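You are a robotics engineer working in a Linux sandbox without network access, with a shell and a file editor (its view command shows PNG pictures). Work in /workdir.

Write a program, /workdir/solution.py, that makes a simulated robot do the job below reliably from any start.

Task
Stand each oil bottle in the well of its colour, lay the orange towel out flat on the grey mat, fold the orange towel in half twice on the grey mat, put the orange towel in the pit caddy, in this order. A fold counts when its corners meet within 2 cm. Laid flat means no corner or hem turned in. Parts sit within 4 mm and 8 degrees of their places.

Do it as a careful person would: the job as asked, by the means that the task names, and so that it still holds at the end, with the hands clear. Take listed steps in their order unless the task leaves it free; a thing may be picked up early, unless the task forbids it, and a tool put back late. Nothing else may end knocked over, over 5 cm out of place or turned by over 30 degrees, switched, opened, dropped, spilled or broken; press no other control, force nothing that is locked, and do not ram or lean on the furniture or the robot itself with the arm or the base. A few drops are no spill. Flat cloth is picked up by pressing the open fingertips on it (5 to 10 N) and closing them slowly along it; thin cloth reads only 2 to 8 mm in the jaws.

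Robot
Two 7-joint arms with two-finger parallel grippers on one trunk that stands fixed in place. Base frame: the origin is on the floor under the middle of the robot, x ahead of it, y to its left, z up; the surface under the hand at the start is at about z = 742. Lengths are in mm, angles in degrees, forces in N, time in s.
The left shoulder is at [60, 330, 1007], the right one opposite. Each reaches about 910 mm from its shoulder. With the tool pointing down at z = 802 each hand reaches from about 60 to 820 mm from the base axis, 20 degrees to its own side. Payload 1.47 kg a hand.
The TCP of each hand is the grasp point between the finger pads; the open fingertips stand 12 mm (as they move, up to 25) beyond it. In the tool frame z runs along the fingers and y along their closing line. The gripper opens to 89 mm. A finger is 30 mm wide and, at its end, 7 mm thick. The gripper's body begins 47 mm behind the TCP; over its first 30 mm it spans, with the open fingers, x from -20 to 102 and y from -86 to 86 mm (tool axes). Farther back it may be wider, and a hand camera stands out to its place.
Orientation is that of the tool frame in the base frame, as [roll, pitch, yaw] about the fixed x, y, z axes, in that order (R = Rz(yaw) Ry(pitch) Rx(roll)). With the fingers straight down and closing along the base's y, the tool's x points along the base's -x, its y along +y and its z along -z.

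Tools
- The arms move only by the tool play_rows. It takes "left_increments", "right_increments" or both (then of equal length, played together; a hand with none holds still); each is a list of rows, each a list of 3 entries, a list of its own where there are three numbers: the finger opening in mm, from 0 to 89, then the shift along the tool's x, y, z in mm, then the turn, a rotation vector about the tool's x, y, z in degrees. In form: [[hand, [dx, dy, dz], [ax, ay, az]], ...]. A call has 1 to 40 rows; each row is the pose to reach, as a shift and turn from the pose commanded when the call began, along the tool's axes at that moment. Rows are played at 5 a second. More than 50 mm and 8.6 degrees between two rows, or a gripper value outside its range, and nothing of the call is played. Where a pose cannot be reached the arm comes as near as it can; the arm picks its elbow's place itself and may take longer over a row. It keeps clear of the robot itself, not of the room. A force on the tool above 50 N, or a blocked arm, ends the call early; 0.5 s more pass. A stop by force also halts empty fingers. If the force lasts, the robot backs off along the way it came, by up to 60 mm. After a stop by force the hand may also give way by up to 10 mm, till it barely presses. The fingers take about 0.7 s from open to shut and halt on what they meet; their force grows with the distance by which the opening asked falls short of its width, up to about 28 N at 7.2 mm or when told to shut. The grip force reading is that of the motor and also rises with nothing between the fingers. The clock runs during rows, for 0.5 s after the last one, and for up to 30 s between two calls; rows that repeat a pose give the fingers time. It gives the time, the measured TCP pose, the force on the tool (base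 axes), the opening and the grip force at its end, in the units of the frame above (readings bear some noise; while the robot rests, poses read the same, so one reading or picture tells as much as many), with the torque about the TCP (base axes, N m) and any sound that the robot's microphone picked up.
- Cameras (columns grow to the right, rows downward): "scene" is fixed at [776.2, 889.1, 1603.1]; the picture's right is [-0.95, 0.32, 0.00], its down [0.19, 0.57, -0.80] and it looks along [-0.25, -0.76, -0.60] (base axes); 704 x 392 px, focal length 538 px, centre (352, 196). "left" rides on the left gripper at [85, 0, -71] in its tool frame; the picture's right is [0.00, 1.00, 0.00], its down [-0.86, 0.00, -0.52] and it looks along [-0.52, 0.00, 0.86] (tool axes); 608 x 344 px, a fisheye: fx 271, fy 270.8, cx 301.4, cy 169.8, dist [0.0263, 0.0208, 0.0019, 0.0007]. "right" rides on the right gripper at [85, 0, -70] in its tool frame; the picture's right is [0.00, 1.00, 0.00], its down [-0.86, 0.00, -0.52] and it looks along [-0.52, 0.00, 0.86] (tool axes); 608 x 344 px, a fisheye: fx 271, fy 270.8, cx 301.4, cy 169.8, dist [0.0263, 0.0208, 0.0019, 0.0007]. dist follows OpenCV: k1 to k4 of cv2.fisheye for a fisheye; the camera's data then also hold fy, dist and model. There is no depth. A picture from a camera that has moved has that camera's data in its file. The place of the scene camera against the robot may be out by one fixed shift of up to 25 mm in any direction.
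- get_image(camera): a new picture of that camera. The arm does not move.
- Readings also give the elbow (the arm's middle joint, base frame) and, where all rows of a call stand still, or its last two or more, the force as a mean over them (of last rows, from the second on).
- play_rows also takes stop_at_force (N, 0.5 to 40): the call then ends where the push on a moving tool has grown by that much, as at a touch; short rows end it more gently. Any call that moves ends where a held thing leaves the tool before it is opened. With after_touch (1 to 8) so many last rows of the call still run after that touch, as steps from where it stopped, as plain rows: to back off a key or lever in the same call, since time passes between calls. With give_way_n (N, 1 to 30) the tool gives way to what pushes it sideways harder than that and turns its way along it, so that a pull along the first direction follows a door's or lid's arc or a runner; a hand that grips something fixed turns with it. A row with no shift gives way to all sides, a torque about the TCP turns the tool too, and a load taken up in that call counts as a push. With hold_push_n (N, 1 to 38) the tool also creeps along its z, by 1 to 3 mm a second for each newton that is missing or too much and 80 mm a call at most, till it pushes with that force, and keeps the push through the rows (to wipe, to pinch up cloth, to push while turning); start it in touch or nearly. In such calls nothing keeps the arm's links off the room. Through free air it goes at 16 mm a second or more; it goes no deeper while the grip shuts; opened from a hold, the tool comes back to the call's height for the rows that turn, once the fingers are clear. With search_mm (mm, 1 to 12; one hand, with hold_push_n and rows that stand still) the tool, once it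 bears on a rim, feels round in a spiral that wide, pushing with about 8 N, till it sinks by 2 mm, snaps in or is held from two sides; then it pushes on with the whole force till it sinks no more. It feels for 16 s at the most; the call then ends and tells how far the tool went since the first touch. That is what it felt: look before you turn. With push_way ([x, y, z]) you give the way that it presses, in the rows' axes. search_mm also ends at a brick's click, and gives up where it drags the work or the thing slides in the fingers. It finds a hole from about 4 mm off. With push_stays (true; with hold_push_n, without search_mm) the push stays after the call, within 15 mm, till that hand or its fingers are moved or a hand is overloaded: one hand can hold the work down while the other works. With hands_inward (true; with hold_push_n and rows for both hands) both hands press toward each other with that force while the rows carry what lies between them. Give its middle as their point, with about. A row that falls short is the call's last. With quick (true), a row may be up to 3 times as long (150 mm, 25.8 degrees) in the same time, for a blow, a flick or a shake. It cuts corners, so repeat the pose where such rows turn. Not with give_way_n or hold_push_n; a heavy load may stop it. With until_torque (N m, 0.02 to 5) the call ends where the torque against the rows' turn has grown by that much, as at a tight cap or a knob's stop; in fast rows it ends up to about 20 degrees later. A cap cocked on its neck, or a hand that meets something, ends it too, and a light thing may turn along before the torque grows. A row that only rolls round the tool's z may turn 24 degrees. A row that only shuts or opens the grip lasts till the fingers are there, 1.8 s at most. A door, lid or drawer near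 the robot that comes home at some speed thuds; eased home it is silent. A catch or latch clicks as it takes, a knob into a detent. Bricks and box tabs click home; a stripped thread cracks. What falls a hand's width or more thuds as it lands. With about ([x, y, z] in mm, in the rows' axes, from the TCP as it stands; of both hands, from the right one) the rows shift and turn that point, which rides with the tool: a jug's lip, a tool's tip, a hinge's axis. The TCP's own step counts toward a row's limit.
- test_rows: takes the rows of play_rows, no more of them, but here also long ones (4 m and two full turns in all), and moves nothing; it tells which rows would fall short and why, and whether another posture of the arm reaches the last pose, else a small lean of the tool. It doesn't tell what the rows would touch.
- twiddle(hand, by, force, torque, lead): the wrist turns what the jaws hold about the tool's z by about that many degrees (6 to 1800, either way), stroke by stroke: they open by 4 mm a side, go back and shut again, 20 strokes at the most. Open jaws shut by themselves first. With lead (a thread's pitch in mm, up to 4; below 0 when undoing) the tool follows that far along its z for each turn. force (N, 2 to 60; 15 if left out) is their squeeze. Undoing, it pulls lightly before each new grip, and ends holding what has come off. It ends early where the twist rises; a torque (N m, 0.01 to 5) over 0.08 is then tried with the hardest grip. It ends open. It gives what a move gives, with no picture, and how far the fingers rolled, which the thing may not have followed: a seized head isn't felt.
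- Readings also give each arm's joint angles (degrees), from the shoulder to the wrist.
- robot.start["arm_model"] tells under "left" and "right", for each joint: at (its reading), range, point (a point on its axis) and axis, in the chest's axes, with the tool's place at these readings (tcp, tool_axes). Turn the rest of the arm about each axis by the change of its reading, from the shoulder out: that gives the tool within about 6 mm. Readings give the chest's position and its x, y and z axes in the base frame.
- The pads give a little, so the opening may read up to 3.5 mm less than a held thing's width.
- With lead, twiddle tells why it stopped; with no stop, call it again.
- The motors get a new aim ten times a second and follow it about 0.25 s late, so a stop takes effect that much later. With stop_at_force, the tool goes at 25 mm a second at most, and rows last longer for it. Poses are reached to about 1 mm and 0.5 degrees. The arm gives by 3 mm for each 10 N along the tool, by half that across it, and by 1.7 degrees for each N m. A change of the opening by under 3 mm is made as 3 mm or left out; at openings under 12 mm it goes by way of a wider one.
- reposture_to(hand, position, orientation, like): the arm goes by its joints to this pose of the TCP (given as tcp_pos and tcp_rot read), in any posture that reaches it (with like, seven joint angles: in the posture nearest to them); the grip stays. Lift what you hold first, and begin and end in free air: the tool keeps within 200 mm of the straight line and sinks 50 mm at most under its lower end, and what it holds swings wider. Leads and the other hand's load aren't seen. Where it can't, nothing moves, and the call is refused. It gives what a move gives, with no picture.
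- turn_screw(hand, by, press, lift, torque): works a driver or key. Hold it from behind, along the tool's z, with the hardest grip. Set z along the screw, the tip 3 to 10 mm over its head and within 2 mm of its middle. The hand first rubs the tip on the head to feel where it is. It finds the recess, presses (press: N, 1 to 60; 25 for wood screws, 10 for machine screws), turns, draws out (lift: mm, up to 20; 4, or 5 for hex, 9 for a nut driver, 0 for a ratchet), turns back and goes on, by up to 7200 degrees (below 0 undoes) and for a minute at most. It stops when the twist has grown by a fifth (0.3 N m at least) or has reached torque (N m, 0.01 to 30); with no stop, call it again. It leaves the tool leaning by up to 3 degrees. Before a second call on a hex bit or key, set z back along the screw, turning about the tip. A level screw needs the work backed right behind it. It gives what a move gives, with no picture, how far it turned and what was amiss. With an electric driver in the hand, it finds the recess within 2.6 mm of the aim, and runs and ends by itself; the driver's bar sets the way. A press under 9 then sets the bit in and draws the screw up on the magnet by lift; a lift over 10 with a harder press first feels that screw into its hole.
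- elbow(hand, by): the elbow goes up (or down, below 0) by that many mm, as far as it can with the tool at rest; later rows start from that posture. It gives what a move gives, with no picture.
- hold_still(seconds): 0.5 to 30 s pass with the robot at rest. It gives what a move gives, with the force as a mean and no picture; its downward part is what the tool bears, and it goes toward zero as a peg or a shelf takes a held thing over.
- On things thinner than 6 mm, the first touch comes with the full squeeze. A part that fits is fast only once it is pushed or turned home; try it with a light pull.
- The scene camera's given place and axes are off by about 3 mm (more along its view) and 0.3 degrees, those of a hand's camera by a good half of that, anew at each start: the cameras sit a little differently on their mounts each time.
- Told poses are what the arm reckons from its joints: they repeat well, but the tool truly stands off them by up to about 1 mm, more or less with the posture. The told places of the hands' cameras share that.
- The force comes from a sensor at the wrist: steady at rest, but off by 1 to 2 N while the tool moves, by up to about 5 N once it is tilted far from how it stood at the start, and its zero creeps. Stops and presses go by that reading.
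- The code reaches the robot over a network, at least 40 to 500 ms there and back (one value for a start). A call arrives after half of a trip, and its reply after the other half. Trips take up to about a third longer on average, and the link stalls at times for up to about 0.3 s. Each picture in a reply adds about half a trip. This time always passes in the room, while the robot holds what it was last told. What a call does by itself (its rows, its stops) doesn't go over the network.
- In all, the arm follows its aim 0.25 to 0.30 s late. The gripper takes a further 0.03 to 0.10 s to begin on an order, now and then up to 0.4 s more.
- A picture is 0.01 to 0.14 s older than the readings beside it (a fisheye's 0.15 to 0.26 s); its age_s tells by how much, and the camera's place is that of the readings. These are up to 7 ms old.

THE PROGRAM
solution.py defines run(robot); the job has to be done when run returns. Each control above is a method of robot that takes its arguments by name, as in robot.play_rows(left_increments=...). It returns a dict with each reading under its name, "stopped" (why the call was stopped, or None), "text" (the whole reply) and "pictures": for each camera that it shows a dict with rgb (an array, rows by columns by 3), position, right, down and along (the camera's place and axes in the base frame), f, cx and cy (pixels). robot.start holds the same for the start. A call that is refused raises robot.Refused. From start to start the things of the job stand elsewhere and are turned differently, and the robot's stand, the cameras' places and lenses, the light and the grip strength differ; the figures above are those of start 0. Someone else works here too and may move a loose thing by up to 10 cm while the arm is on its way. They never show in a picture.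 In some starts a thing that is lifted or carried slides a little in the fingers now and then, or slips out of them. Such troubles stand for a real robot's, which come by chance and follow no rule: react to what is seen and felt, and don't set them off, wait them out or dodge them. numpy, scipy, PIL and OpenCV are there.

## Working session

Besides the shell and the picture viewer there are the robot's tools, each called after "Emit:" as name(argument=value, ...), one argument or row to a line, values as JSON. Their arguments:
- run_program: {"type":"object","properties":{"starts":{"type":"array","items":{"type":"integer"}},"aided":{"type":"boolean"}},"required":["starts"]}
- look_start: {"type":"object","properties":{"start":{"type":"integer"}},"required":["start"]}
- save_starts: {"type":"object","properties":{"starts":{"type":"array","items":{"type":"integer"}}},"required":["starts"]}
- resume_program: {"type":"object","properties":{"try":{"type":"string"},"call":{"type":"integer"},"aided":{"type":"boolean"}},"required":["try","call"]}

Start 0 reads:
time: 0.0
left_tcp_pos: [430.7, 170.8, 1067.1]
left_tcp_rot: [-179.9, 0.0, -179.9]
left_force: [0.0, 0.0, 0.0]
left_moment: [0.0, 0.0, 0.0]
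left_gripper_width: 88.8
left_grasp_force: 0.1
left_joint angles: [39.4, -15.2, -14.0, 115.8, -3.7, 79.0, -153.3]
left_elbow: [46.1, 356.9, 1303.0]
right_tcp_pos: [415.0, -204.9, 1074.7]
right_tcp_rot: [179.9, 0.0, -180.0]
right_force: [0.0, 0.0, 0.0]
right_moment: [0.0, 0.0, 0.0]
right_gripper_width: 88.8
right_grasp_force: 0.0
right_joint angles: [80.0, -32.0, -45.6, 118.1, -22.3, 85.8, -139.2]
right_elbow: [75.0, -458.9, 1274.8]
chest position: [-0.1, 0.1, 1006.8]
chest axes: [[1.0, 0.0004, 0.0], [-0.0004, 1.0, 0.0], [0.0, 0.0, 1.0]]
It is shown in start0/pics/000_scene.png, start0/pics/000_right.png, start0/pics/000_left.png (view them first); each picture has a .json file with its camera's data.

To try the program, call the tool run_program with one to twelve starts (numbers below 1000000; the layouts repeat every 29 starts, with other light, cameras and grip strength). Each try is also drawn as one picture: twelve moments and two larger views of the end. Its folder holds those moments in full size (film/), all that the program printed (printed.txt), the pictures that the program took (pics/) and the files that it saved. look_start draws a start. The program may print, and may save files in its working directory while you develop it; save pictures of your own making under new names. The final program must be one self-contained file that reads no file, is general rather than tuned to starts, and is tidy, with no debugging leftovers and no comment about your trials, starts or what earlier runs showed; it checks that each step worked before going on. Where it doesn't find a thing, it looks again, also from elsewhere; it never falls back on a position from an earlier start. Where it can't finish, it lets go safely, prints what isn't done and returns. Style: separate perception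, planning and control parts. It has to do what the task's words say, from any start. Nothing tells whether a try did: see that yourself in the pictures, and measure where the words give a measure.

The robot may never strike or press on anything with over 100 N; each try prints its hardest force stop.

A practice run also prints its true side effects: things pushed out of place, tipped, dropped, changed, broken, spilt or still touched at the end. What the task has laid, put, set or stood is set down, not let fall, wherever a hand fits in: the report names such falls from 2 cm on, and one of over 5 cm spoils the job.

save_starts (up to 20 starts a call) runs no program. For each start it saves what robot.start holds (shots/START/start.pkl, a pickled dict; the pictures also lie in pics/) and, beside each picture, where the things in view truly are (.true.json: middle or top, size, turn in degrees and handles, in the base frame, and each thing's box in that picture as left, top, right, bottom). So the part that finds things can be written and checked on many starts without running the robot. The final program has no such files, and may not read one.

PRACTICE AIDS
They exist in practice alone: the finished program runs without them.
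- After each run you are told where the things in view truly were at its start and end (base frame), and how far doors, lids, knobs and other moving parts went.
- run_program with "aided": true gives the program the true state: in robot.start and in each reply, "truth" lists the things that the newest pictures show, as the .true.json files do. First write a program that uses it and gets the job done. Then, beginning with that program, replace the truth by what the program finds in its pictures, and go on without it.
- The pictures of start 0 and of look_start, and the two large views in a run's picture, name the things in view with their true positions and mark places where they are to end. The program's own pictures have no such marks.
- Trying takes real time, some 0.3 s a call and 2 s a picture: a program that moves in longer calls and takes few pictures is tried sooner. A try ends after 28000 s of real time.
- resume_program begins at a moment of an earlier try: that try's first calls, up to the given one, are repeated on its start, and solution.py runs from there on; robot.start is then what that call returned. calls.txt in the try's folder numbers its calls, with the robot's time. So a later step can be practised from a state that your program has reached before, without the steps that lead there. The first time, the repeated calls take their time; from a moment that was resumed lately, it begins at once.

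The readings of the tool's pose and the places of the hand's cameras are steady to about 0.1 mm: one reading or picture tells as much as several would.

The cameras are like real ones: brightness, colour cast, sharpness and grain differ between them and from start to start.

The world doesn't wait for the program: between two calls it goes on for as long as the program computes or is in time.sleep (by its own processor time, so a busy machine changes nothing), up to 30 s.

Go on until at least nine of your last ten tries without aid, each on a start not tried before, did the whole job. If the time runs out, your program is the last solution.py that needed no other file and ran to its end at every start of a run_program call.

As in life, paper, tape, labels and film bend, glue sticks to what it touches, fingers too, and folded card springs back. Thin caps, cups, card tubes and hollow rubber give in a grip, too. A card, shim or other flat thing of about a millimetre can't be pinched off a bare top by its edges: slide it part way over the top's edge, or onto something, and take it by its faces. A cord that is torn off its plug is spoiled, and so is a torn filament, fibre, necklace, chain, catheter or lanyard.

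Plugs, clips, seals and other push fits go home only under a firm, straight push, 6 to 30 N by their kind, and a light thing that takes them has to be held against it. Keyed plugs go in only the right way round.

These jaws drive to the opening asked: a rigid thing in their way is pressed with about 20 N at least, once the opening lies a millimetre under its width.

```bash
cd /workdir; ls -laR . | head -50; cat start0/pics/*.json; nproc; free -g; python3 -c "import sys,cv2,numpy,scipy;print(sys.version,cv2.__version__,numpy.__version__,scipy.__version__)"; pip list 2>/dev/null
```

```text
.:
total 16
drwxr-xr-x  4 agent agent 4096 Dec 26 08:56 .
drwxr-xr-x 22 root  root  4096 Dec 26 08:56 ..
drwxr-xr-x  2 agent agent 4096 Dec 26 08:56 pics
drwxr-xr-x  3 agent agent 4096 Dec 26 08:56 start0

./pics:
total 8
drwxr-xr-x 2 agent agent 4096 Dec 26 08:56 .
drwxr-xr-x 4 agent agent 4096 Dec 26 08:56 ..

./start0:
total 12
drwxr-xr-x 3 agent agent 4096 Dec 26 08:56 .
drwxr-xr-x 4 agent agent 4096 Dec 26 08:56 ..
drwxr-xr-x 2 agent agent 4096 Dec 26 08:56 pics

./start0/pics:
total 984
drwxr-xr-x 2 agent agent   4096 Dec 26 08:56 .
drwxr-xr-x 3 agent agent   4096 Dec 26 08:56 ..
-rw-r--r-- 1 agent agent    269 Jan  1  1970 000_left.json
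-rw-r--r-- 1 agent agent 324820 Jan  1  1970 000_left.png
-rw-r--r-- 1 agent agent    269 Jan  1  1970 000_right.json
-rw-r--r-- 1 agent agent 328848 Jan  1  1970 000_right.png
-rw-r--r-- 1 agent agent    195 Jan  1  1970 000_scene.json
-rw-r--r-- 1 agent agent 326136 Jan  1  1970 000_scene.png
{"position": [345.3, 169.7, 1138.1], "right": [-0.0014, 1.0, -0.0006], "down": [0.8557, 0.0015, 0.5175], "along": [0.5175, 0.0002, -0.8557], "f": 271.0, "cx": 301.4, "cy": 169.8, "fy": 270.8, "dist": [0.0263, 0.0208, 0.0019, 0.0007], "model": "fisheye", "age_s": 0.183}{"position": [329.4, -204.9, 1145.9], "right": [0.0009, 1.0, 0.0014], "down": [0.8558, -0.0015, 0.5174], "along": [0.5174, 0.0007, -0.8558], "f": 271.0, "cx": 301.4, "cy": 169.8, "fy": 270.8, "dist": [0.0263, 0.0208, 0.0019, 0.0007], "model": "fisheye", "age_s": 0.179}{"position": [776.2, 889.1, 1603.1], "right": [-0.949, 0.3153, 0.0], "down": [0.1894, 0.5701, -0.7994], "along": [-0.2521, -0.7586, -0.6008], "f": 538.5, "cx": 352.0, "cy": 196.0, "age_s": 0.043}2
               total        used        free      shared  buff/cache   available
Mem:               3           0           3           0           0           3
Swap:              0           0           0
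3.13.15 (main, Aug  5 2026, 12:25:43) [GCC 15.3.0] 4.12.0 2.3.5 1.16.1
```

View /workdir/start0/pics/000_scene.png

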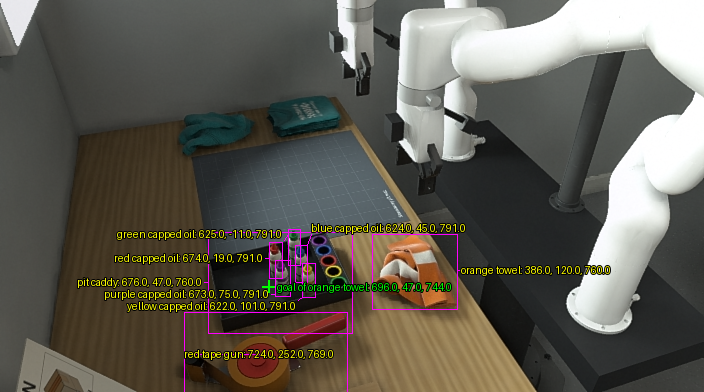

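View /workdir/start0/pics/000_right.png

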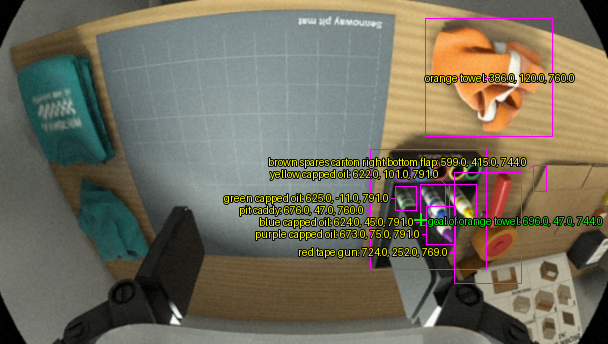

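View /workdir/start0/pics/000_left.png

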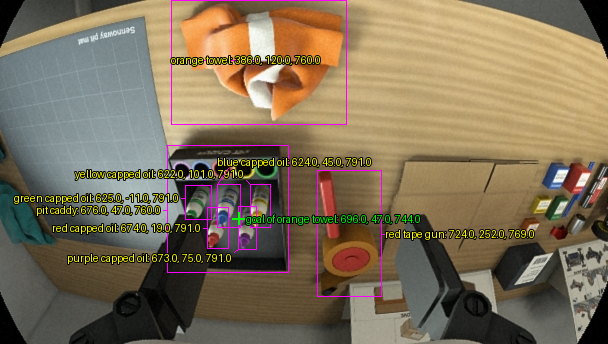

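Emit:
save_starts(
  starts=[0,1,2,3,4,5,6,7,8,9,10,11,12,13,14,15,16,17,18,19],
)

```text
shots/0: start.pkl, pics/000_scene.true.json, pics/000_right.true.json, pics/000_left.true.json
shots/1: start.pkl, pics/000_scene.true.json, pics/000_right.true.json, pics/000_left.true.json
shots/2: start.pkl, pics/000_scene.true.json, pics/000_right.true.json, pics/000_left.true.json
shots/3: start.pkl, pics/000_scene.true.json, pics/000_right.true.json, pics/000_left.true.json
shots/4: start.pkl, pics/000_scene.true.json, pics/000_right.true.json, pics/000_left.true.json
shots/5: start.pkl, pics/000_scene.true.json, pics/000_right.true.json, pics/000_left.true.json
shots/6: start.pkl, pics/000_scene.true.json, pics/000_right.true.json, pics/000_left.true.json
shots/7: start.pkl, pics/000_scene.true.json, pics/000_right.true.json, pics/000_left.true.json
shots/8: start.pkl, pics/000_scene.true.json, pics/000_right.true.json, pics/000_left.true.json
shots/9: start.pkl, pics/000_scene.true.json, pics/000_right.true.json, pics/000_left.true.json
shots/10: start.pkl, pics/000_scene.true.json, pics/000_right.true.json, pics/000_left.true.json
shots/11: start.pkl, pics/000_scene.true.json, pics/000_right.true.json, pics/000_left.true.json
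shots/12: start.pkl, pics/000_scene.true.json, pics/000_right.true.json, pics/000_left.true.json
shots/13: start.pkl, pics/000_scene.true.json, pics/000_right.true.json, pics/000_left.true.json
shots/14: start.pkl, pics/000_scene.true.json, pics/000_right.true.json, pics/000_left.true.json
shots/15: start.pkl, pics/000_scene.true.json, pics/000_right.true.json, pics/000_left.true.json
shots/16: start.pkl, pics/000_scene.true.json, pics/000_right.true.json, pics/000_left.true.json
shots/17: start.pkl, pics/000_scene.true.json, pics/000_right.true.json, pics/000_left.true.json
shots/18: start.pkl, pics/000_scene.true.json, pics/000_right.true.json, pics/000_left.true.json
shots/19: start.pkl, pics/000_scene.true.json, pics/000_right.true.json, pics/000_left.true.json
```

```bash
cd /workdir; ls -R shots | head -40; cat shots/0/pics/*.true.json
```

```text
shots:
0
1
10
11
12
13
14
15
16
17
18
19
2
3
4
5
6
7
8
9

shots/0:
pics
start.pkl

shots/0/pics:
000_left.json
000_left.png
000_left.true.json
000_right.json
000_right.png
000_right.true.json
000_scene.json
000_scene.png
000_scene.true.json

shots/1:
pics
start.pkl
{"time_s": 0.0, "things": [{"name": "pit caddy", "centre": [676.0, 47.0, 760.0], "size": [184.0, 274.0, 40.0], "yaw": -89.0, "tilt": 0, "foot_top_z": [740.0, 780.0], "box": [167, 145, 288, 272]}, {"name": "green capped oil", "centre": [625.0, -11.0, 791.0], "size": [26.0, 26.0, 95.0], "yaw": -89.0, "tilt": 0, "foot_top_z": [744.0, 839.0], "box": [185, 185, 211, 219]}, {"name": "yellow capped oil", "centre": [622.0, 101.0, 791.0], "size": [26.0, 26.0, 95.0], "yaw": -89.0, "tilt": 0, "foot_top_z": [744.0, 839.0], "box": [250, 184, 270, 227]}, {"name": "red capped oil", "centre": [674.0, 19.0, 791.0], "size": [26.0, 26.0, 95.0], "yaw": -89.0, "tilt": 0, "foot_top_z":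 [744.0, 839.0], "box": [207, 207, 228, 248]}, {"name": "blue capped oil", "centre": [624.0, 45.0, 791.0], "size": [26.0, 26.0, 95.0], "yaw": -89.0, "tilt": 0, "foot_top_z": [744.0, 839.0], "box": [217, 184, 240, 227]}, {"name": "purple capped oil", "centre": [673.0, 75.0, 791.0], "size": [26.0, 26.0, 95.0], "yaw": -89.0, "tilt": 0, "foot_top_z": [744.0, 839.0], "box": [238, 206, 256, 249]}, {"name": "orange towel", "centre": [386.0, 120.0, 760.0], "corners": [[333.0, 3.0, 753.0], [407.0, 7.0, 743.0], [489.0, 131.0, 750.0], [336.0, 226.0, 743.0]], "top_z": 803.0, "own_corners": [[385.0, 91.0, 743.0], [489.0, 131.0, 750.0], [405.0, 220.0, 757.0], [407.0, 7.0, 743.0]], "lies_open": 0.27, "box": [171, 0, 346, 124]}, {"name": "grey mat", "top": [565.0, -305.0, 741.0], "size": [474.0, 494.0], "yaw": 90.0}, {"name": "pit caddy", "top": [696.0, 47.0, 744.0], "size": [176.0, 226.0], "yaw": 91.0}, {"name": "brown spares carton right bottom flap", "centre": [599.0, 415.0, 744.0], "handles": [[572.0, 438.0, 743.0]], "moves": "turns", "axis": [0.0, 1.0, -0.03], "pivot": [635.0, 415.0, 744.0], "now": -0.0, "shut_open": [90.0, 0.0]}, {"name": "red tape gun", "centre": [724.0, 252.0, 769.0], "size": [307.0, 125.0, 58.0], "yaw": 10.0, "tilt": 0, "foot_top_z": [740.0, 798.0], "handles": [[635.0, 219.0, 769.0]], "box": [317, 170, 381, 296]}]}{"time_s": 0.0, "things": [{"name": "pit caddy", "centre": [676.0, 47.0, 760.0], "size": [184.0, 274.0, 40.0], "yaw": -89.0, "tilt": 0, "foot_top_z": [740.0, 780.0], "box": [370, 149, 486, 269]}, {"name": "green capped oil", "centre": [625.0, -11.0, 791.0], "size": [26.0, 26.0, 95.0], "yaw": -89.0, "tilt": 0, "foot_top_z": [744.0, 839.0], "box": [395, 186, 416, 210]}, {"name": "yellow capped oil", "centre": [622.0, 101.0, 791.0], "size": [26.0, 26.0,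 95.0], "yaw": -89.0, "tilt": 0, "foot_top_z": [744.0, 839.0], "box": [445, 184, 476, 222]}, {"name": "red capped oil", "centre": [674.0, 19.0, 791.0], "size": [26.0, 26.0, 95.0], "yaw": -89.0, "tilt": 0, "foot_top_z": [744.0, 839.0]}, {"name": "blue capped oil", "centre": [624.0, 45.0, 791.0], "size": [26.0, 26.0, 95.0], "yaw": -89.0, "tilt": 0, "foot_top_z": [744.0, 839.0], "box": [420, 184, 449, 225]}, {"name": "purple capped oil", "centre": [673.0, 75.0, 791.0], "size": [26.0, 26.0, 95.0], "yaw": -89.0, "tilt": 0, "foot_top_z": [744.0, 839.0], "box": [426, 206, 455, 244]}, {"name": "orange towel", "centre": [386.0, 120.0, 760.0], "corners": [[333.0, 3.0, 753.0], [407.0, 7.0, 743.0], [489.0, 131.0, 750.0], [336.0, 226.0, 743.0]], "top_z": 803.0, "own_corners": [[385.0, 91.0, 743.0], [489.0, 131.0, 750.0], [405.0, 220.0, 757.0], [407.0, 7.0, 743.0]], "lies_open": 0.27, "box": [425, 18, 552, 136]}, {"name": "grey mat", "top": [565.0, -305.0, 741.0], "size": [474.0, 494.0], "yaw": 90.0}, {"name": "pit caddy", "top": [696.0, 47.0, 744.0], "size": [176.0, 226.0], "yaw": 91.0}, {"name": "brown spares carton right bottom flap", "centre": [599.0, 415.0, 744.0], "handles": [[572.0, 438.0, 743.0]], "moves": "turns", "axis": [0.0, 1.0, -0.03], "pivot": [635.0, 415.0, 744.0], "now": -0.0, "shut_open": [90.0, 0.0], "box": [533, 165, 546, 191]}, {"name": "red tape gun", "centre": [724.0, 252.0, 769.0], "size": [307.0, 125.0, 58.0], "yaw": 10.0, "tilt": 0, "foot_top_z": [740.0, 798.0], "handles": [[635.0, 219.0, 769.0]], "box": [454, 172, 521, 283]}]}{"time_s": 0.0, "things": [{"name": "pit caddy", "centre": [676.0, 47.0, 760.0], "size": [184.0, 274.0, 40.0], "yaw": -89.0, "tilt": 0, "foot_top_z": [740.0, 780.0], "box": [208, 232, 352, 333]}, {"name": "green capped oil", "centre": [625.0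, -11.0, 791.0], "size": [26.0, 26.0, 95.0], "yaw": -89.0, "tilt": 0, "foot_top_z": [744.0, 839.0], "box": [288, 229, 300, 265]}, {"name": "yellow capped oil", "centre": [622.0, 101.0, 791.0], "size": [26.0, 26.0, 95.0], "yaw": -89.0, "tilt": 0, "foot_top_z": [744.0, 839.0], "box": [302, 263, 315, 297]}, {"name": "red capped oil", "centre": [674.0, 19.0, 791.0], "size": [26.0, 26.0, 95.0], "yaw": -89.0, "tilt": 0, "foot_top_z": [744.0, 839.0], "box": [269, 242, 282, 278]}, {"name": "blue capped oil", "centre": [624.0, 45.0, 791.0], "size": [26.0, 26.0, 95.0], "yaw": -89.0, "tilt": 0, "foot_top_z": [744.0, 839.0], "box": [295, 245, 307, 282]}, {"name": "purple capped oil", "centre": [673.0, 75.0, 791.0], "size": [26.0, 26.0, 95.0], "yaw": -89.0, "tilt": 0, "foot_top_z": [744.0, 839.0], "box": [275, 260, 290, 296]}, {"name": "orange towel", "centre": [386.0, 120.0, 760.0], "corners": [[333.0, 3.0, 753.0], [407.0, 7.0, 743.0], [489.0, 131.0, 750.0], [336.0, 226.0, 743.0]], "top_z": 803.0, "own_corners": [[385.0, 91.0, 743.0], [489.0, 131.0, 750.0], [405.0, 220.0, 757.0], [407.0, 7.0, 743.0]], "lies_open": 0.27, "box": [372, 234, 457, 309]}, {"name": "grey mat", "top": [565.0, -305.0, 741.0], "size": [474.0, 494.0], "yaw": 90.0}, {"name": "pit caddy", "top": [696.0, 47.0, 744.0], "size": [176.0, 226.0], "yaw": 91.0}, {"name": "brown spares carton right bottom flap", "centre": [599.0, 415.0, 744.0], "handles": [[572.0, 438.0, 743.0]], "moves": "turns", "axis": [0.0, 1.0, -0.03], "pivot": [635.0, 415.0, 744.0], "now": -0.0, "shut_open": [90.0, 0.0]}, {"name": "red tape gun", "centre": [724.0, 252.0, 769.0], "size": [307.0, 125.0, 58.0], "yaw": 10.0, "tilt": 0, "foot_top_z": [740.0, 798.0], "handles": [[635.0, 219.0, 769.0]], "box": [184, 312, 347, 392]}]}
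```

Emit:
save_starts(
  starts=[20,21,22,23,24,25,26,27,28],
)

```text
shots/20: start.pkl, pics/000_scene.true.json, pics/000_right.true.json, pics/000_left.true.json
shots/21: start.pkl, pics/000_scene.true.json, pics/000_right.true.json, pics/000_left.true.json
shots/22: start.pkl, pics/000_scene.true.json, pics/000_right.true.json, pics/000_left.true.json
shots/23: start.pkl, pics/000_scene.true.json, pics/000_right.true.json, pics/000_left.true.json
shots/24: start.pkl, pics/000_scene.true.json, pics/000_right.true.json, pics/000_left.true.json
shots/25: start.pkl, pics/000_scene.true.json, pics/000_right.true.json, pics/000_left.true.json
shots/26: start.pkl, pics/000_scene.true.json, pics/000_right.true.json, pics/000_left.true.json
shots/27: start.pkl, pics/000_scene.true.json, pics/000_right.true.json, pics/000_left.true.json
shots/28: start.pkl, pics/000_scene.true.json, pics/000_right.true.json, pics/000_left.true.json
```

```bash
cd /workdir; cat > summ.py <<'E'
import json,pickle,glob
for s in range(29):
    d=pickle.load(open(f'shots/{s}/start.pkl','rb'))
    t={}
    for c in ['scene','left','right']:
        for x in json.load(open(f'shots/{s}/pics/000_{c}.true.json'))['things']:
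            t[(x['name'],'top' in x)]=x
    print('==',s,d['left_tcp_pos'],d['right_tcp_pos'],d['pictures']['scene']['position'])
    for (n,k),x in t.items():
        if 'oil' in n: print('  ',n,x['centre'],x['size'],x['tilt'])
        elif 'towel' in n: print('  ',n,x['centre'],x['top_z'],x['lies_open'],x['own_corners'])
        else: print('  ',n,x.get('centre',x.get('top')),x.get('size'),x.get('yaw'))
E
python3 summ.py | head -150; python3 -c "
import pickle
d=pickle.load(open('/workdir/shots/0/start.pkl','rb'))
for k,v in d.items():
    if k!='pictures': print(k,repr(v))
print({k:v for k,v in d['pictures']['left'].items() if k!='rgb'})
"
```

```text
== 0 [430.7, 170.8, 1067.1] [415.0, -204.9, 1074.7] [ 776.2  889.1 1603.1]
   pit caddy [676.0, 47.0, 760.0] [184.0, 274.0, 40.0] -89.0
   green capped oil [625.0, -11.0, 791.0] [26.0, 26.0, 95.0] 0
   yellow capped oil [622.0, 101.0, 791.0] [26.0, 26.0, 95.0] 0
   red capped oil [674.0, 19.0, 791.0] [26.0, 26.0, 95.0] 0
   blue capped oil [624.0, 45.0, 791.0] [26.0, 26.0, 95.0] 0
   purple capped oil [673.0, 75.0, 791.0] [26.0, 26.0, 95.0] 0
   orange towel [386.0, 120.0, 760.0] 803.0 0.27 [[385.0, 91.0, 743.0], [489.0, 131.0, 750.0], [405.0, 220.0, 757.0], [407.0, 7.0, 743.0]]
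   grey mat [565.0, -305.0, 741.0] [474.0, 494.0] 90.0
   pit caddy [696.0, 47.0, 744.0] [176.0, 226.0] 91.0
   brown spares carton right bottom flap [599.0, 415.0, 744.0] None None
   red tape gun [724.0, 252.0, 769.0] [307.0, 125.0, 58.0] 10.0
== 1 [411.8, 211.2, 1020.9] [439.8, -145.3, 1066.0] [ 825.8  524.  1446. ]
   pit caddy [631.0, 4.0, 761.0] [184.0, 274.0, 40.0] -166.0
   green capped oil [564.0, 41.0, 793.0] [26.0, 26.0, 95.0] 0
   yellow capped oil [673.0, 68.0, 792.0] [26.0, 26.0, 95.0] 0
   red capped oil [603.0, -1.0, 793.0] [26.0, 26.0, 95.0] 0
   blue capped oil [618.0, 55.0, 792.0] [26.0, 26.0, 95.0] 0
   purple capped oil [658.0, 13.0, 793.0] [26.0, 26.0, 95.0] 0
   orange towel [323.0, 154.0, 762.0] 812.0 0.25 [[334.0, 143.0, 743.0], [412.0, 199.0, 751.0], [356.0, 238.0, 776.0], [361.0, 19.0, 743.0]]
   grey mat [465.0, -255.0, 741.0] [474.0, 494.0] 90.0
   pit caddy [636.0, -16.0, 745.0] [176.0, 226.0] 14.0
   red tape gun [624.0, 302.0, 769.0] [307.0, 125.0, 58.0] 10.0
   brown spares carton right bottom flap [499.0, 465.0, 744.0] None None
   brown spares carton back bottom flap [495.0, 495.0, 751.0] None None
   brown spares carton right wall [582.0, 465.0, 744.0] None None
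   brown spares carton back wall [582.0, 495.0, 751.0] None None
== 2 [463.2, 213.1, 1021.0] [432.7, -164.6, 1041.2] [ 918.4 -469.7 1594.6]
   pit caddy [576.0, 67.0, 761.0] [184.0, 274.0, 40.0] 158.0
   green capped oil [543.0, 136.0, 792.0] [26.0, 26.0, 95.0] 0
   yellow capped oil [647.0, 95.0, 793.0] [26.0, 26.0, 95.0] 0
   red capped oil [550.0, 79.0, 793.0] [26.0, 26.0, 95.0] 0
   blue capped oil [595.0, 116.0, 792.0] [26.0, 26.0, 95.0] 0
   purple capped oil [602.0, 59.0, 793.0] [26.0, 26.0, 95.0] 0
   orange towel [279.0, 206.0, 760.0] 807.0 0.28 [[289.0, 156.0, 743.0], [356.0, 271.0, 748.0], [294.0, 303.0, 757.0], [359.0, 97.0, 743.0]]
   grey mat [465.0, -205.0, 741.0] [474.0, 494.0] 90.0
   pit caddy [568.0, 48.0, 745.0] [176.0, 226.0] -22.0
   red tape gun [624.0, 352.0, 769.0] [307.0, 125.0, 58.0] 10.0
   brown spares carton right bottom flap [499.0, 515.0, 744.0] None None
   brown spares carton right wall [582.0, 515.0, 744.0] None None
   brown spares carton back bottom flap [495.0, 545.0, 751.0] None None
   brown spares carton back wall [582.0, 545.0, 751.0] None None
== 3 [485.1, 224.0, 985.5] [363.6, -144.7, 1084.7] [ 617.9  616.9 1444.2]
   pit caddy [639.0, 53.0, 760.0] [184.0, 274.0, 40.0] -87.0
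   green capped oil [590.0, -5.0, 791.0] [26.0, 26.0, 95.0] 0
   yellow capped oil [584.0, 106.0, 791.0] [26.0, 26.0, 95.0] 0
   red capped oil [639.0, 25.0, 791.0] [26.0, 26.0, 95.0] 0
   blue capped oil [587.0, 51.0, 791.0] [26.0, 26.0, 95.0] 0
   purple capped oil [636.0, 81.0, 791.0] [26.0, 26.0, 95.0] 0
   orange towel [344.0, 18.0, 761.0] 814.0 0.28 [[342.0, -12.0, 743.0], [445.0, 57.0, 749.0], [400.0, 90.0, 757.0], [358.0, -112.0, 766.0]]
   grey mat [515.0, -305.0, 741.0] [474.0, 494.0] 90.0
   pit caddy [659.0, 54.0, 744.0] [176.0, 226.0] 93.0
   red tape gun [674.0, 252.0, 769.0] [307.0, 125.0, 58.0] 10.0
   brown spares carton right bottom flap [549.0, 415.0, 744.0] None None
   brown spares carton back bottom flap [545.0, 445.0, 751.0] None None
   brown spares carton right wall [632.0, 415.0, 744.0] None None
   brown spares carton back wall [632.0, 445.0, 751.0] None None
   brown spares carton back top flap [718.0, 445.0, 751.0] None None
   brown spares carton front bottom flap [545.0, 585.0, 742.0] None None
== 4 [376.8, 268.4, 1092.5] [460.0, -51.9, 999.6] [ 471.8  645.7 1586.3]
   pit caddy [574.0, 115.0, 761.0] [184.0, 274.0, 40.0] 172.0
   green capped oil [526.0, 174.0, 792.0] [26.0, 26.0, 95.0] 0
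   yellow capped oil [637.0, 159.0, 792.0] [26.0, 26.0, 95.0] 0
   red capped oil [547.0, 121.0, 793.0] [26.0, 26.0, 95.0] 0
   blue capped oil [582.0, 166.0, 792.0] [26.0, 26.0, 95.0] 0
   purple capped oil [602.0, 113.0, 793.0] [26.0, 26.0, 95.0] 0
   orange towel [284.0, 255.0, 756.0] 806.0 0.29 [[301.0, 251.0, 743.0], [369.0, 316.0, 743.0], [320.0, 332.0, 784.0], [330.0, 103.0, 764.0]]
   grey mat [515.0, -155.0, 741.0] [474.0, 494.0] 90.0
   pit caddy [572.0, 95.0, 745.0] [176.0, 226.0] -8.0
== 5 [493.9, 288.1, 1004.9] [479.3, -96.9, 1056.0] [ -53.1  363.6 1623.2]
   pit caddy [588.0, 162.0, 760.0] [184.0, 274.0, 40.0] -90.0
   green capped oil [536.0, 106.0, 791.0] [26.0, 26.0, 95.0] 0
   yellow capped oil [536.0, 218.0, 791.0] [26.0, 26.0, 95.0] 0
   red capped oil [586.0, 134.0, 791.0] [26.0, 26.0, 95.0] 0
   blue capped oil [536.0, 162.0, 791.0] [26.0, 26.0, 95.0] 0
   purple capped oil [586.0, 190.0, 791.0] [26.0, 26.0, 95.0] 0
   orange towel [308.0, 214.0, 759.0] 809.0 0.3 [[323.0, 192.0, 743.0], [397.0, 281.0, 749.0], [200.0, 278.0, 743.0], [359.0, 115.0, 746.0]]
   grey mat [465.0, -205.0, 741.0] [474.0, 494.0] 90.0
   pit caddy [608.0, 162.0, 744.0] [176.0, 226.0] 90.0
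   red tape gun [624.0, 352.0, 769.0] [307.0, 125.0, 58.0] 10.0
   brown spares carton right bottom flap [499.0, 515.0, 744.0] None None
   brown spares carton right wall [582.0, 515.0, 744.0] None None
   brown spares carton back bottom flap [495.0, 545.0, 751.0] None None
   brown spares carton back wall [582.0, 545.0, 751.0] None None
   brown spares carton back top flap [668.0, 545.0, 751.0] None None
== 6 [421.0, 300.1, 1042.2] [388.3, -50.3, 1085.3] [ 856.7  588.2 1544. ]
   pit caddy [679.0, 182.0, 761.0] [184.0, 274.0, 40.0] -75.0
   green capped oil [643.0, 115.0, 793.0] [26.0, 26.0, 95.0] 1
   yellow capped oil [614.0, 223.0, 792.0] [26.0, 26.0, 95.0] 1
   red capped oil [684.0, 155.0, 793.0] [26.0, 26.0, 95.0] 1
   blue capped oil [628.0, 169.0, 793.0] [26.0, 26.0, 95.0] 1
   purple capped oil [670.0, 209.0, 792.0] [26.0, 26.0, 95.0] 1
   orange towel [347.0, 299.0, 761.0] 817.0 0.27 [[356.0, 289.0, 743.0], [429.0, 367.0, 752.0], [374.0, 385.0, 769.0], [402.0, 175.0, 743.0]]
   grey mat [515.0, -105.0, 741.0] [474.0, 494.0] 90.0
   pit caddy [698.0, 187.0, 745.0] [176.0, 226.0] 105.0
   red tape gun [674.0, 452.0, 769.0] [307.0, 125.0, 58.0] 10.0
== 7 [435.1, 158.2, 1040.2] [371.5, -124.5, 1089.6] [ 892.4 -347.9 1686.9]
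   pit caddy [524.0, 37.0, 761.0] [184.0, 274.0, 40.0] -166.0
   green capped oil [457.0, 74.0, 792.0] [26.0, 26.0, 95.0] 0
   yellow capped oil [566.0, 101.0, 792.0] [26.0, 26.0, 95.0] 0
   red capped oil [496.0, 32.0, 793.0] [26.0, 26.0, 95.0] 0
   blue capped oil [512.0, 87.0, 792.0] [26.0, 26.0, 95.0] 0
   purple capped oil [551.0, 46.0, 793.0] [26.0, 26.0, 95.0] 0
   orange towel [243.0, 109.0, 760.0] 826.0 0.28 [[240.0, 72.0, 743.0], [345.0, 126.0, 749.0], [304.0, 156.0, 759.0], [268.0, 2.0, 743.0]]
   grey mat [465.0, -255.0, 741.0] [474.0, 494.0] 90.0
   pit caddy [529.0, 17.0, 745.0] [176.0, 226.0] 14.0
   red tape gun [624.0, 302.0, 769.0] [307.0, 125.0, 58.0] 10.0
   brown spares carton right bottom flap [499.0, 465.0, 744.0] None None
   brown spares carton back bottom flap [495.0, 495.0, 751.0] None None
== 8 [427.0, 179.1, 1032.5] [423.7, -185.9, 1058.6] [ 901.2  371.7 1569.2]
   pit caddy [716.0, 80.0, 761.0] [184.0, 274.0, 40.0] -100.0
   green capped oil [655.0, 34.0, 793.0] [26.0, 26.0, 95.0] 0
   yellow capped oil [674.0, 144.0, 792.0] [26.0, 26.0, 95.0] 0
   red capped oil [709.0, 53.0, 793.0] [26.0, 26.0, 95.0] 0
   blue capped oil [664.0, 89.0, 792.0] [26.0, 26.0, 95.0] 0
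   purple capped oil [719.0, 108.0, 792.0] [26.0, 26.0, 95.0] 0
   orange towel [318.0, 158.0, 761.0] 798.0 0.27 [[328.0, 154.0, 743.0], [415.0, 205.0, 757.0], [381.0, 230.0, 794.0], [320.0, 6.0, 751.0]]
   grey mat [515.0, -255.0, 741.0] [474.0, 494.0] 90.0
   pit caddy [735.0, 76.0, 745.0] [176.0, 226.0] 80.0
   red tape gun [674.0, 302.0, 769.0] [307.0, 125.0, 58.0] 10.0
   brown spares carton right bottom flap [549.0, 465.0, 744.0] None None
   brown spares carton back bottom flap [545.0, 495.0, 751.0] None None
== 9 [453.9, 452.3, 1002.0] [463.1, -10.1, 1058.7] [1010.4  665.1 1454.6]
   pit caddy [708.0, 249.0, 760.0] [184.0, 274.0, 40.0] -87.0
   green capped oil [658.0, 191.0, 791.0] [26.0, 26.0, 95.0] 0
   yellow capped oil [653.0, 303.0, 791.0] [26.0, 26.0, 95.0] 0
   red capped oil [707.0, 221.0, 791.0] [26.0, 26.0, 95.0] 0
   blue capped oil [656.0, 247.0, 791.0] [26.0, 26.0, 95.0] 0
   purple capped oil [704.0, 277.0, 791.0] [26.0, 26.0, 95.0] 0
   orange towel [366.0, 283.0, 760.0] 807.0 0.28 [[375.0, 234.0, 743.0], [443.0, 348.0, 747.0], [383.0, 374.0, 758.0], [446.0, 166.0, 744.0]]
   grey mat [565.0, -105.0, 741.0] [474.0, 494.0] 90.0
   pit caddy [728.0, 250.0, 744.0] [176.0, 226.0] 93.0
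   brown spares carton right bottom flap [600.0, 615.0, 744.0] None None
   brown spares carton back bottom flap [596.0, 645.0, 751.0] None None
   red tape gun [724.0, 452.0, 769.0] [307.0, 125.0, 58.0] 10.0
   brown spares carton right wall [682.0, 615.0, 744.0] None None
   brown spares carton back wall [682.0, 645.0, 751.0] None None
   brown spares carton front bottom flap [596.0, 785.0, 742.0] None None
   brown spares carton back top flap [768.0, 645.0, 751.0] None None
== 10 [399.8, 232.5, 1074.5] [372.2, -121.5, 1073.2] [ 749.8  572.9 1535. ]
   pit caddy [575.0, 100.0, 761.0] [184.0, 274.0, 40.0] 179.0
   green capped oil [520.0, 154.0, 792.0] [26.0, 26.0, 95.0] 0
   yellow capped oil [632.0, 151.0, 792.0] [26.0, 26.0, 95.0] 0
   red capped oil [547.0, 103.0, 792.0] [26.0, 26.0, 95.0] 0
   blue capped oil [576.0, 152.0, 792.0] [26.0, 26.0, 95.0] 0
   purple capped oil [603.0, 102.0, 792.0] [26.0, 26.0, 95.0] 0
   orange towel [346.0, 224.0, 760.0] 806.0 0.27 [[354.0, 209.0, 743.0], [449.0, 251.0, 744.0], [270.0, 304.0, 748.0], [353.0, 107.0, 782.0]]
   grey mat [515.0, -205.0, 741.0] [474.0, 494.0] 90.0
   pit caddy [574.0, 80.0, 745.0] [176.0, 226.0] -1.0
   red tape gun [674.0, 352.0, 769.0] [307.0, 125.0, 58.0] 10.0
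stopped None
text 'time: 0.0\nleft_tcp_pos: [430.7, 170.8, 1067.1]\nleft_tcp_rot: [-179.9, 0.0, -179.9]\nleft_force: [0.0, 0.0, 0.0]\nleft_moment: [0.0, 0.0, 0.0]\nleft_gripper_width: 88.8\nleft_grasp_force: 0.1\nleft_joint angles: [39.4, -15.2, -14.0, 115.8, -3.7, 79.0, -153.3]\nleft_elbow: [46.1, 356.9, 1303.0]\nright_tcp_pos: [415.0, -204.9, 1074.7]\nright_tcp_rot: [179.9, 0.0, -180.0]\nright_force: [0.0, 0.0, 0.0]\nright_moment: [0.0, 0.0, 0.0]\nright_gripper_width: 88.8\nright_grasp_force: 0.0\nright_joint angles: [80.0, -32.0, -45.6, 118.1, -22.3, 85.8, -139.2]\nright_elbow: [75.0, -458.9, 1274.8]\nchest position: [-0.1, 0.1, 1006.8]\nchest axes: [[1.0, 0.0004, 0.0], [-0.0004, 1.0, 0.0], [0.0, 0.0, 1.0]]'
time 0.0
left_tcp_pos [430.7, 170.8, 1067.1]
left_tcp_rot [-179.9, 0.0, -179.9]
left_force [0.0, 0.0, 0.0]
left_moment [0.0, 0.0, 0.0]
left_gripper_width 88.8
left_grasp_force 0.1
left_joint angles [39.4, -15.2, -14.0, 115.8, -3.7, 79.0, -153.3]
left_elbow [46.1, 356.9, 1303.0]
right_tcp_pos [415.0, -204.9, 1074.7]
right_tcp_rot [179.9, 0.0, -180.0]
right_force [0.0, 0.0, 0.0]
right_moment [0.0, 0.0, 0.0]
right_gripper_width 88.8
right_grasp_force 0.0
right_joint angles [80.0, -32.0, -45.6, 118.1, -22.3, 85.8, -139.2]
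right_elbow [75.0, -458.9, 1274.8]
chest position [-0.1, 0.1, 1006.8]
chest axes [[1.0, 0.0004, 0.0], [-0.0004, 1.0, 0.0], [0.0, 0.0, 1.0]]
arm_model {'left': {'at': [39.37, -15.23, -13.96, 115.8, -3.65, 78.96, -153.33], 'range': [[-175.0, 175.0], [-116.0, 118.0], [-175.0, 175.0], [-3.0, 181.0], [-175.0, 175.0], [-95.0, 178.0], [-175.0, 175.0]], 'point': [[60.0, 330.0, 0.0], [60.0, 330.0, 0.0], [0.5, 378.8, 282.7], [46.5, 357.4, 296.1], [362.6, 204.8, 306.8], [362.6, 204.8, 306.8], [430.7, 170.7, 209.9]], 'axis': [[0.0, 0.0, -1.0], [0.6343, 0.7731, 0.0], [0.2031, -0.1666, -0.9649], [0.4356, 0.8979, -0.0634], [-0.8779, 0.4393, 0.1904], [0.4474, 0.8943, -0.0009], [-0.0006, 0.0013, 1.0]], 'slides': [False, False, False, False, False, False, False], 'tcp': [430.7, 170.5, 60.1], 'tool_axes': [[-1.0, -0.0017, -0.0006], [-0.0017, 1.0, -0.0013], [0.0006, -0.0013, -1.0]]}, 'right': {'at': [79.95, -32.04, -45.63, 118.14, -22.32, 85.76, -139.22], 'range': [[-175.0, 175.0], [-116.0, 118.0], [-175.0, 175.0], [-3.0, 181.0], [-175.0, 175.0], [-95.0, 178.0], [-175.0, 175.0]], 'point': [[60.0, -330.0, 0.0], [60.0, -330.0, 0.0], [32.9, -483.0, 248.4], [75.3, -458.9, 267.9], [357.2, -254.8, 314.4], [357.2, -254.8, 314.4], [414.8, -205.1, 217.5]], 'axis': [[0.0, 0.0, 1.0], [-0.9847, 0.1744, 0.0], [-0.0925, -0.5223, 0.8477], [-0.5829, 0.7186, 0.3792], [0.7555, 0.6511, -0.0727], [-0.6529, 0.7575, 0.0004], [0.0007, 0.0011, -1.0]], 'slides': [False, False, False, False, False, False, False], 'tcp': [414.9, -205.0, 67.7], 'tool_axes': [[-1.0, 0.0004, -0.0007], [0.0004, 1.0, 0.0011], [0.0007, 0.0011, -1.0]]}}
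{'position': array([ 345.3,  169.7, 1138.1]), 'right': array([-1.4e-03,  1.0e+00, -6.0e-04]), 'down': array([0.8557, 0.0015, 0.5175]), 'along': array([ 5.175e-01,  2.000e-04, -8.557e-01]), 'f': 271.0, 'cx': 301.4, 'cy': 169.8, 'fy': 270.8, 'dist': array([0.0263, 0.0208, 0.0019, 0.0007]), 'model': 'fisheye', 'age_s': 0.183}Traceback (most recent call last):
  File "/workdir/summ.py", line 12, in <module>
    else: print('  ',n,x.get('centre',x.get('top')),x.get('size'),x.get('yaw'))
          ~~~~~^^^^^^^^^^^^^^^^^^^^^^^^^^^^^^^^^^^^^^^^^^^^^^^^^^^^^^^^^^^^^^^^
BrokenPipeError: [Errno 32] Broken pipe
```

```bash
cd /workdir; cat > summ.py <<'E'
import json,pickle,glob
import numpy as np, cv2
ims={c:[] for c in ['scene','left','right']}
for s in range(29):
    d=pickle.load(open(f'shots/{s}/start.pkl','rb'))
    t={}
    for c in ['scene','left','right']:
        im=d['pictures'][c]['rgb'][:,:,::-1].copy()
        cv2.putText(im,str(s),(5,25),0,0.8,(0,255,255),2)
        ims[c].append(im)
        for x in json.load(open(f'shots/{s}/pics/000_{c}.true.json'))['things']:
            t[(x['name'],'top' in x)]=x
    cad=t[('pit caddy',False)]; m=t[('grey mat',True)]; tw=t[('orange towel',False)]
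    print(s,'cad',cad['centre'],cad['yaw'],'mat',m['top'],m['yaw'],'tw',tw['centre'],tw['lies_open'],'cam',d['pictures']['scene']['position'].round(), [n for n,k in t if not any(w in n for w in ['oil','caddy','mat','orange','carton','tape gun'])], len([n for n,k in t if 'oil' in n]))
for c in ims:
    for k in range(0,29,9):
        l=ims[c][k:k+9]
        while len(l)<9: l.append(np.zeros_like(l[0]))
        cv2.imwrite(f'pics/m_{c}_{k}.png',np.vstack([np.hstack(l[i:i+3]) for i in (0,3,6)]))
E
python3 summ.py
```

```text
0 cad [676.0, 47.0, 760.0] -89.0 mat [565.0, -305.0, 741.0] 90.0 tw [386.0, 120.0, 760.0] 0.27 cam [ 776.  889. 1603.] [] 5
1 cad [631.0, 4.0, 761.0] -166.0 mat [465.0, -255.0, 741.0] 90.0 tw [323.0, 154.0, 762.0] 0.25 cam [ 826.  524. 1446.] [] 5
2 cad [576.0, 67.0, 761.0] 158.0 mat [465.0, -205.0, 741.0] 90.0 tw [279.0, 206.0, 760.0] 0.28 cam [ 918. -470. 1595.] [] 5
3 cad [639.0, 53.0, 760.0] -87.0 mat [515.0, -305.0, 741.0] 90.0 tw [344.0, 18.0, 761.0] 0.28 cam [ 618.  617. 1444.] [] 5
4 cad [574.0, 115.0, 761.0] 172.0 mat [515.0, -155.0, 741.0] 90.0 tw [284.0, 255.0, 756.0] 0.29 cam [ 472.  646. 1586.] [] 5
5 cad [588.0, 162.0, 760.0] -90.0 mat [465.0, -205.0, 741.0] 90.0 tw [308.0, 214.0, 759.0] 0.3 cam [ -53.  364. 1623.] [] 5
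6 cad [679.0, 182.0, 761.0] -75.0 mat [515.0, -105.0, 741.0] 90.0 tw [347.0, 299.0, 761.0] 0.27 cam [ 857.  588. 1544.] [] 5
7 cad [524.0, 37.0, 761.0] -166.0 mat [465.0, -255.0, 741.0] 90.0 tw [243.0, 109.0, 760.0] 0.28 cam [ 892. -348. 1687.] [] 5
8 cad [716.0, 80.0, 761.0] -100.0 mat [515.0, -255.0, 741.0] 90.0 tw [318.0, 158.0, 761.0] 0.27 cam [ 901.  372. 1569.] [] 5
9 cad [708.0, 249.0, 760.0] -87.0 mat [565.0, -105.0, 741.0] 90.0 tw [366.0, 283.0, 760.0] 0.28 cam [1010.  665. 1455.] [] 5
10 cad [575.0, 100.0, 761.0] 179.0 mat [515.0, -205.0, 741.0] 90.0 tw [346.0, 224.0, 760.0] 0.27 cam [ 750.  573. 1535.] [] 5
11 cad [742.0, 153.0, 760.0] -91.0 mat [615.0, -205.0, 741.0] 90.0 tw [460.0, 227.0, 763.0] 0.26 cam [ 790.  475. 1665.] [] 5
12 cad [643.0, -43.0, 761.0] -139.0 mat [515.0, -305.0, 741.0] 90.0 tw [338.0, 22.0, 760.0] 0.28 cam [ 844.  389. 1556.] [] 5
13 cad [679.0, 99.0, 761.0] -176.0 mat [615.0, -205.0, 741.0] 90.0 tw [420.0, 191.0, 763.0] 0.27 cam [ 867.  642. 1501.] [] 5
14 cad [647.0, 188.0, 761.0] 9.0 mat [565.0, -105.0, 741.0] 90.0 tw [390.0, 329.0, 763.0] 0.26 cam [ 583.  625. 1644.] [] 5
15 cad [626.0, 98.0, 761.0] -85.0 mat [565.0, -155.0, 741.0] 90.0 tw [377.0, 258.0, 760.0] 0.28 cam [ 805.  658. 1493.] [] 5
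16 cad [735.0, 143.0, 761.0] -123.0 mat [565.0, -155.0, 741.0] 90.0 tw [369.0, 294.0, 762.0] 0.26 cam [ 861.  666. 1430.] [] 5
17 cad [724.0, 194.0, 760.0] -91.0 mat [565.0, -155.0, 741.0] 90.0 tw [380.0, 258.0, 760.0] 0.28 cam [ 744.  615. 1554.] [] 5
18 cad [645.0, 30.0, 761.0] 76.0 mat [515.0, -255.0, 741.0] 90.0 tw [337.0, 67.0, 762.0] 0.26 cam [ 942. -548. 1596.] [] 5
19 cad [545.0, -20.0, 761.0] -175.0 mat [465.0, -305.0, 741.0] 90.0 tw [307.0, 91.0, 760.0] 0.29 cam [ 762.  540. 1415.] [] 5
20 cad [588.0, 262.0, 760.0] -90.0 mat [465.0, -105.0, 741.0] 90.0 tw [258.0, 333.0, 761.0] 0.29 cam [ 490. 1078. 1764.] [] 5
21 cad [678.0, 102.0, 761.0] 78.0 mat [615.0, -155.0, 741.0] 90.0 tw [418.0, 245.0, 761.0] 0.29 cam [1020. -468. 1601.] [] 5
22 cad [695.0, 163.0, 761.0] -98.0 mat [565.0, -155.0, 741.0] 90.0 tw [337.0, 214.0, 760.0] 0.25 cam [ 650.  567. 1630.] [] 5
23 cad [686.0, 209.0, 761.0] -179.0 mat [465.0, -105.0, 741.0] 90.0 tw [322.0, 206.0, 761.0] 0.28 cam [ 881.  646. 1429.] [] 5
24 cad [633.0, 51.0, 761.0] 178.0 mat [465.0, -255.0, 741.0] 90.0 tw [283.0, 153.0, 761.0] 0.28 cam [ 879. -449. 1658.] [] 5
25 cad [705.0, 103.0, 760.0] -86.0 mat [565.0, -255.0, 741.0] 90.0 tw [399.0, 68.0, 762.0] 0.27 cam [ 707.  648. 1409.] [] 5
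26 cad [671.0, 30.0, 761.0] -21.0 mat [565.0, -255.0, 741.0] 90.0 tw [379.0, 120.0, 761.0] 0.28 cam [ 696.  627. 1457.] [] 5
27 cad [672.0, 86.0, 760.0] -92.0 mat [465.0, -255.0, 741.0] 90.0 tw [297.0, 151.0, 760.0] 0.29 cam [ 808. -610. 1602.] [] 5
28 cad [612.0, 76.0, 761.0] -104.0 mat [515.0, -255.0, 741.0] 90.0 tw [299.0, 170.0, 761.0] 0.27 cam [ 941.  452. 1475.] [] 5
```

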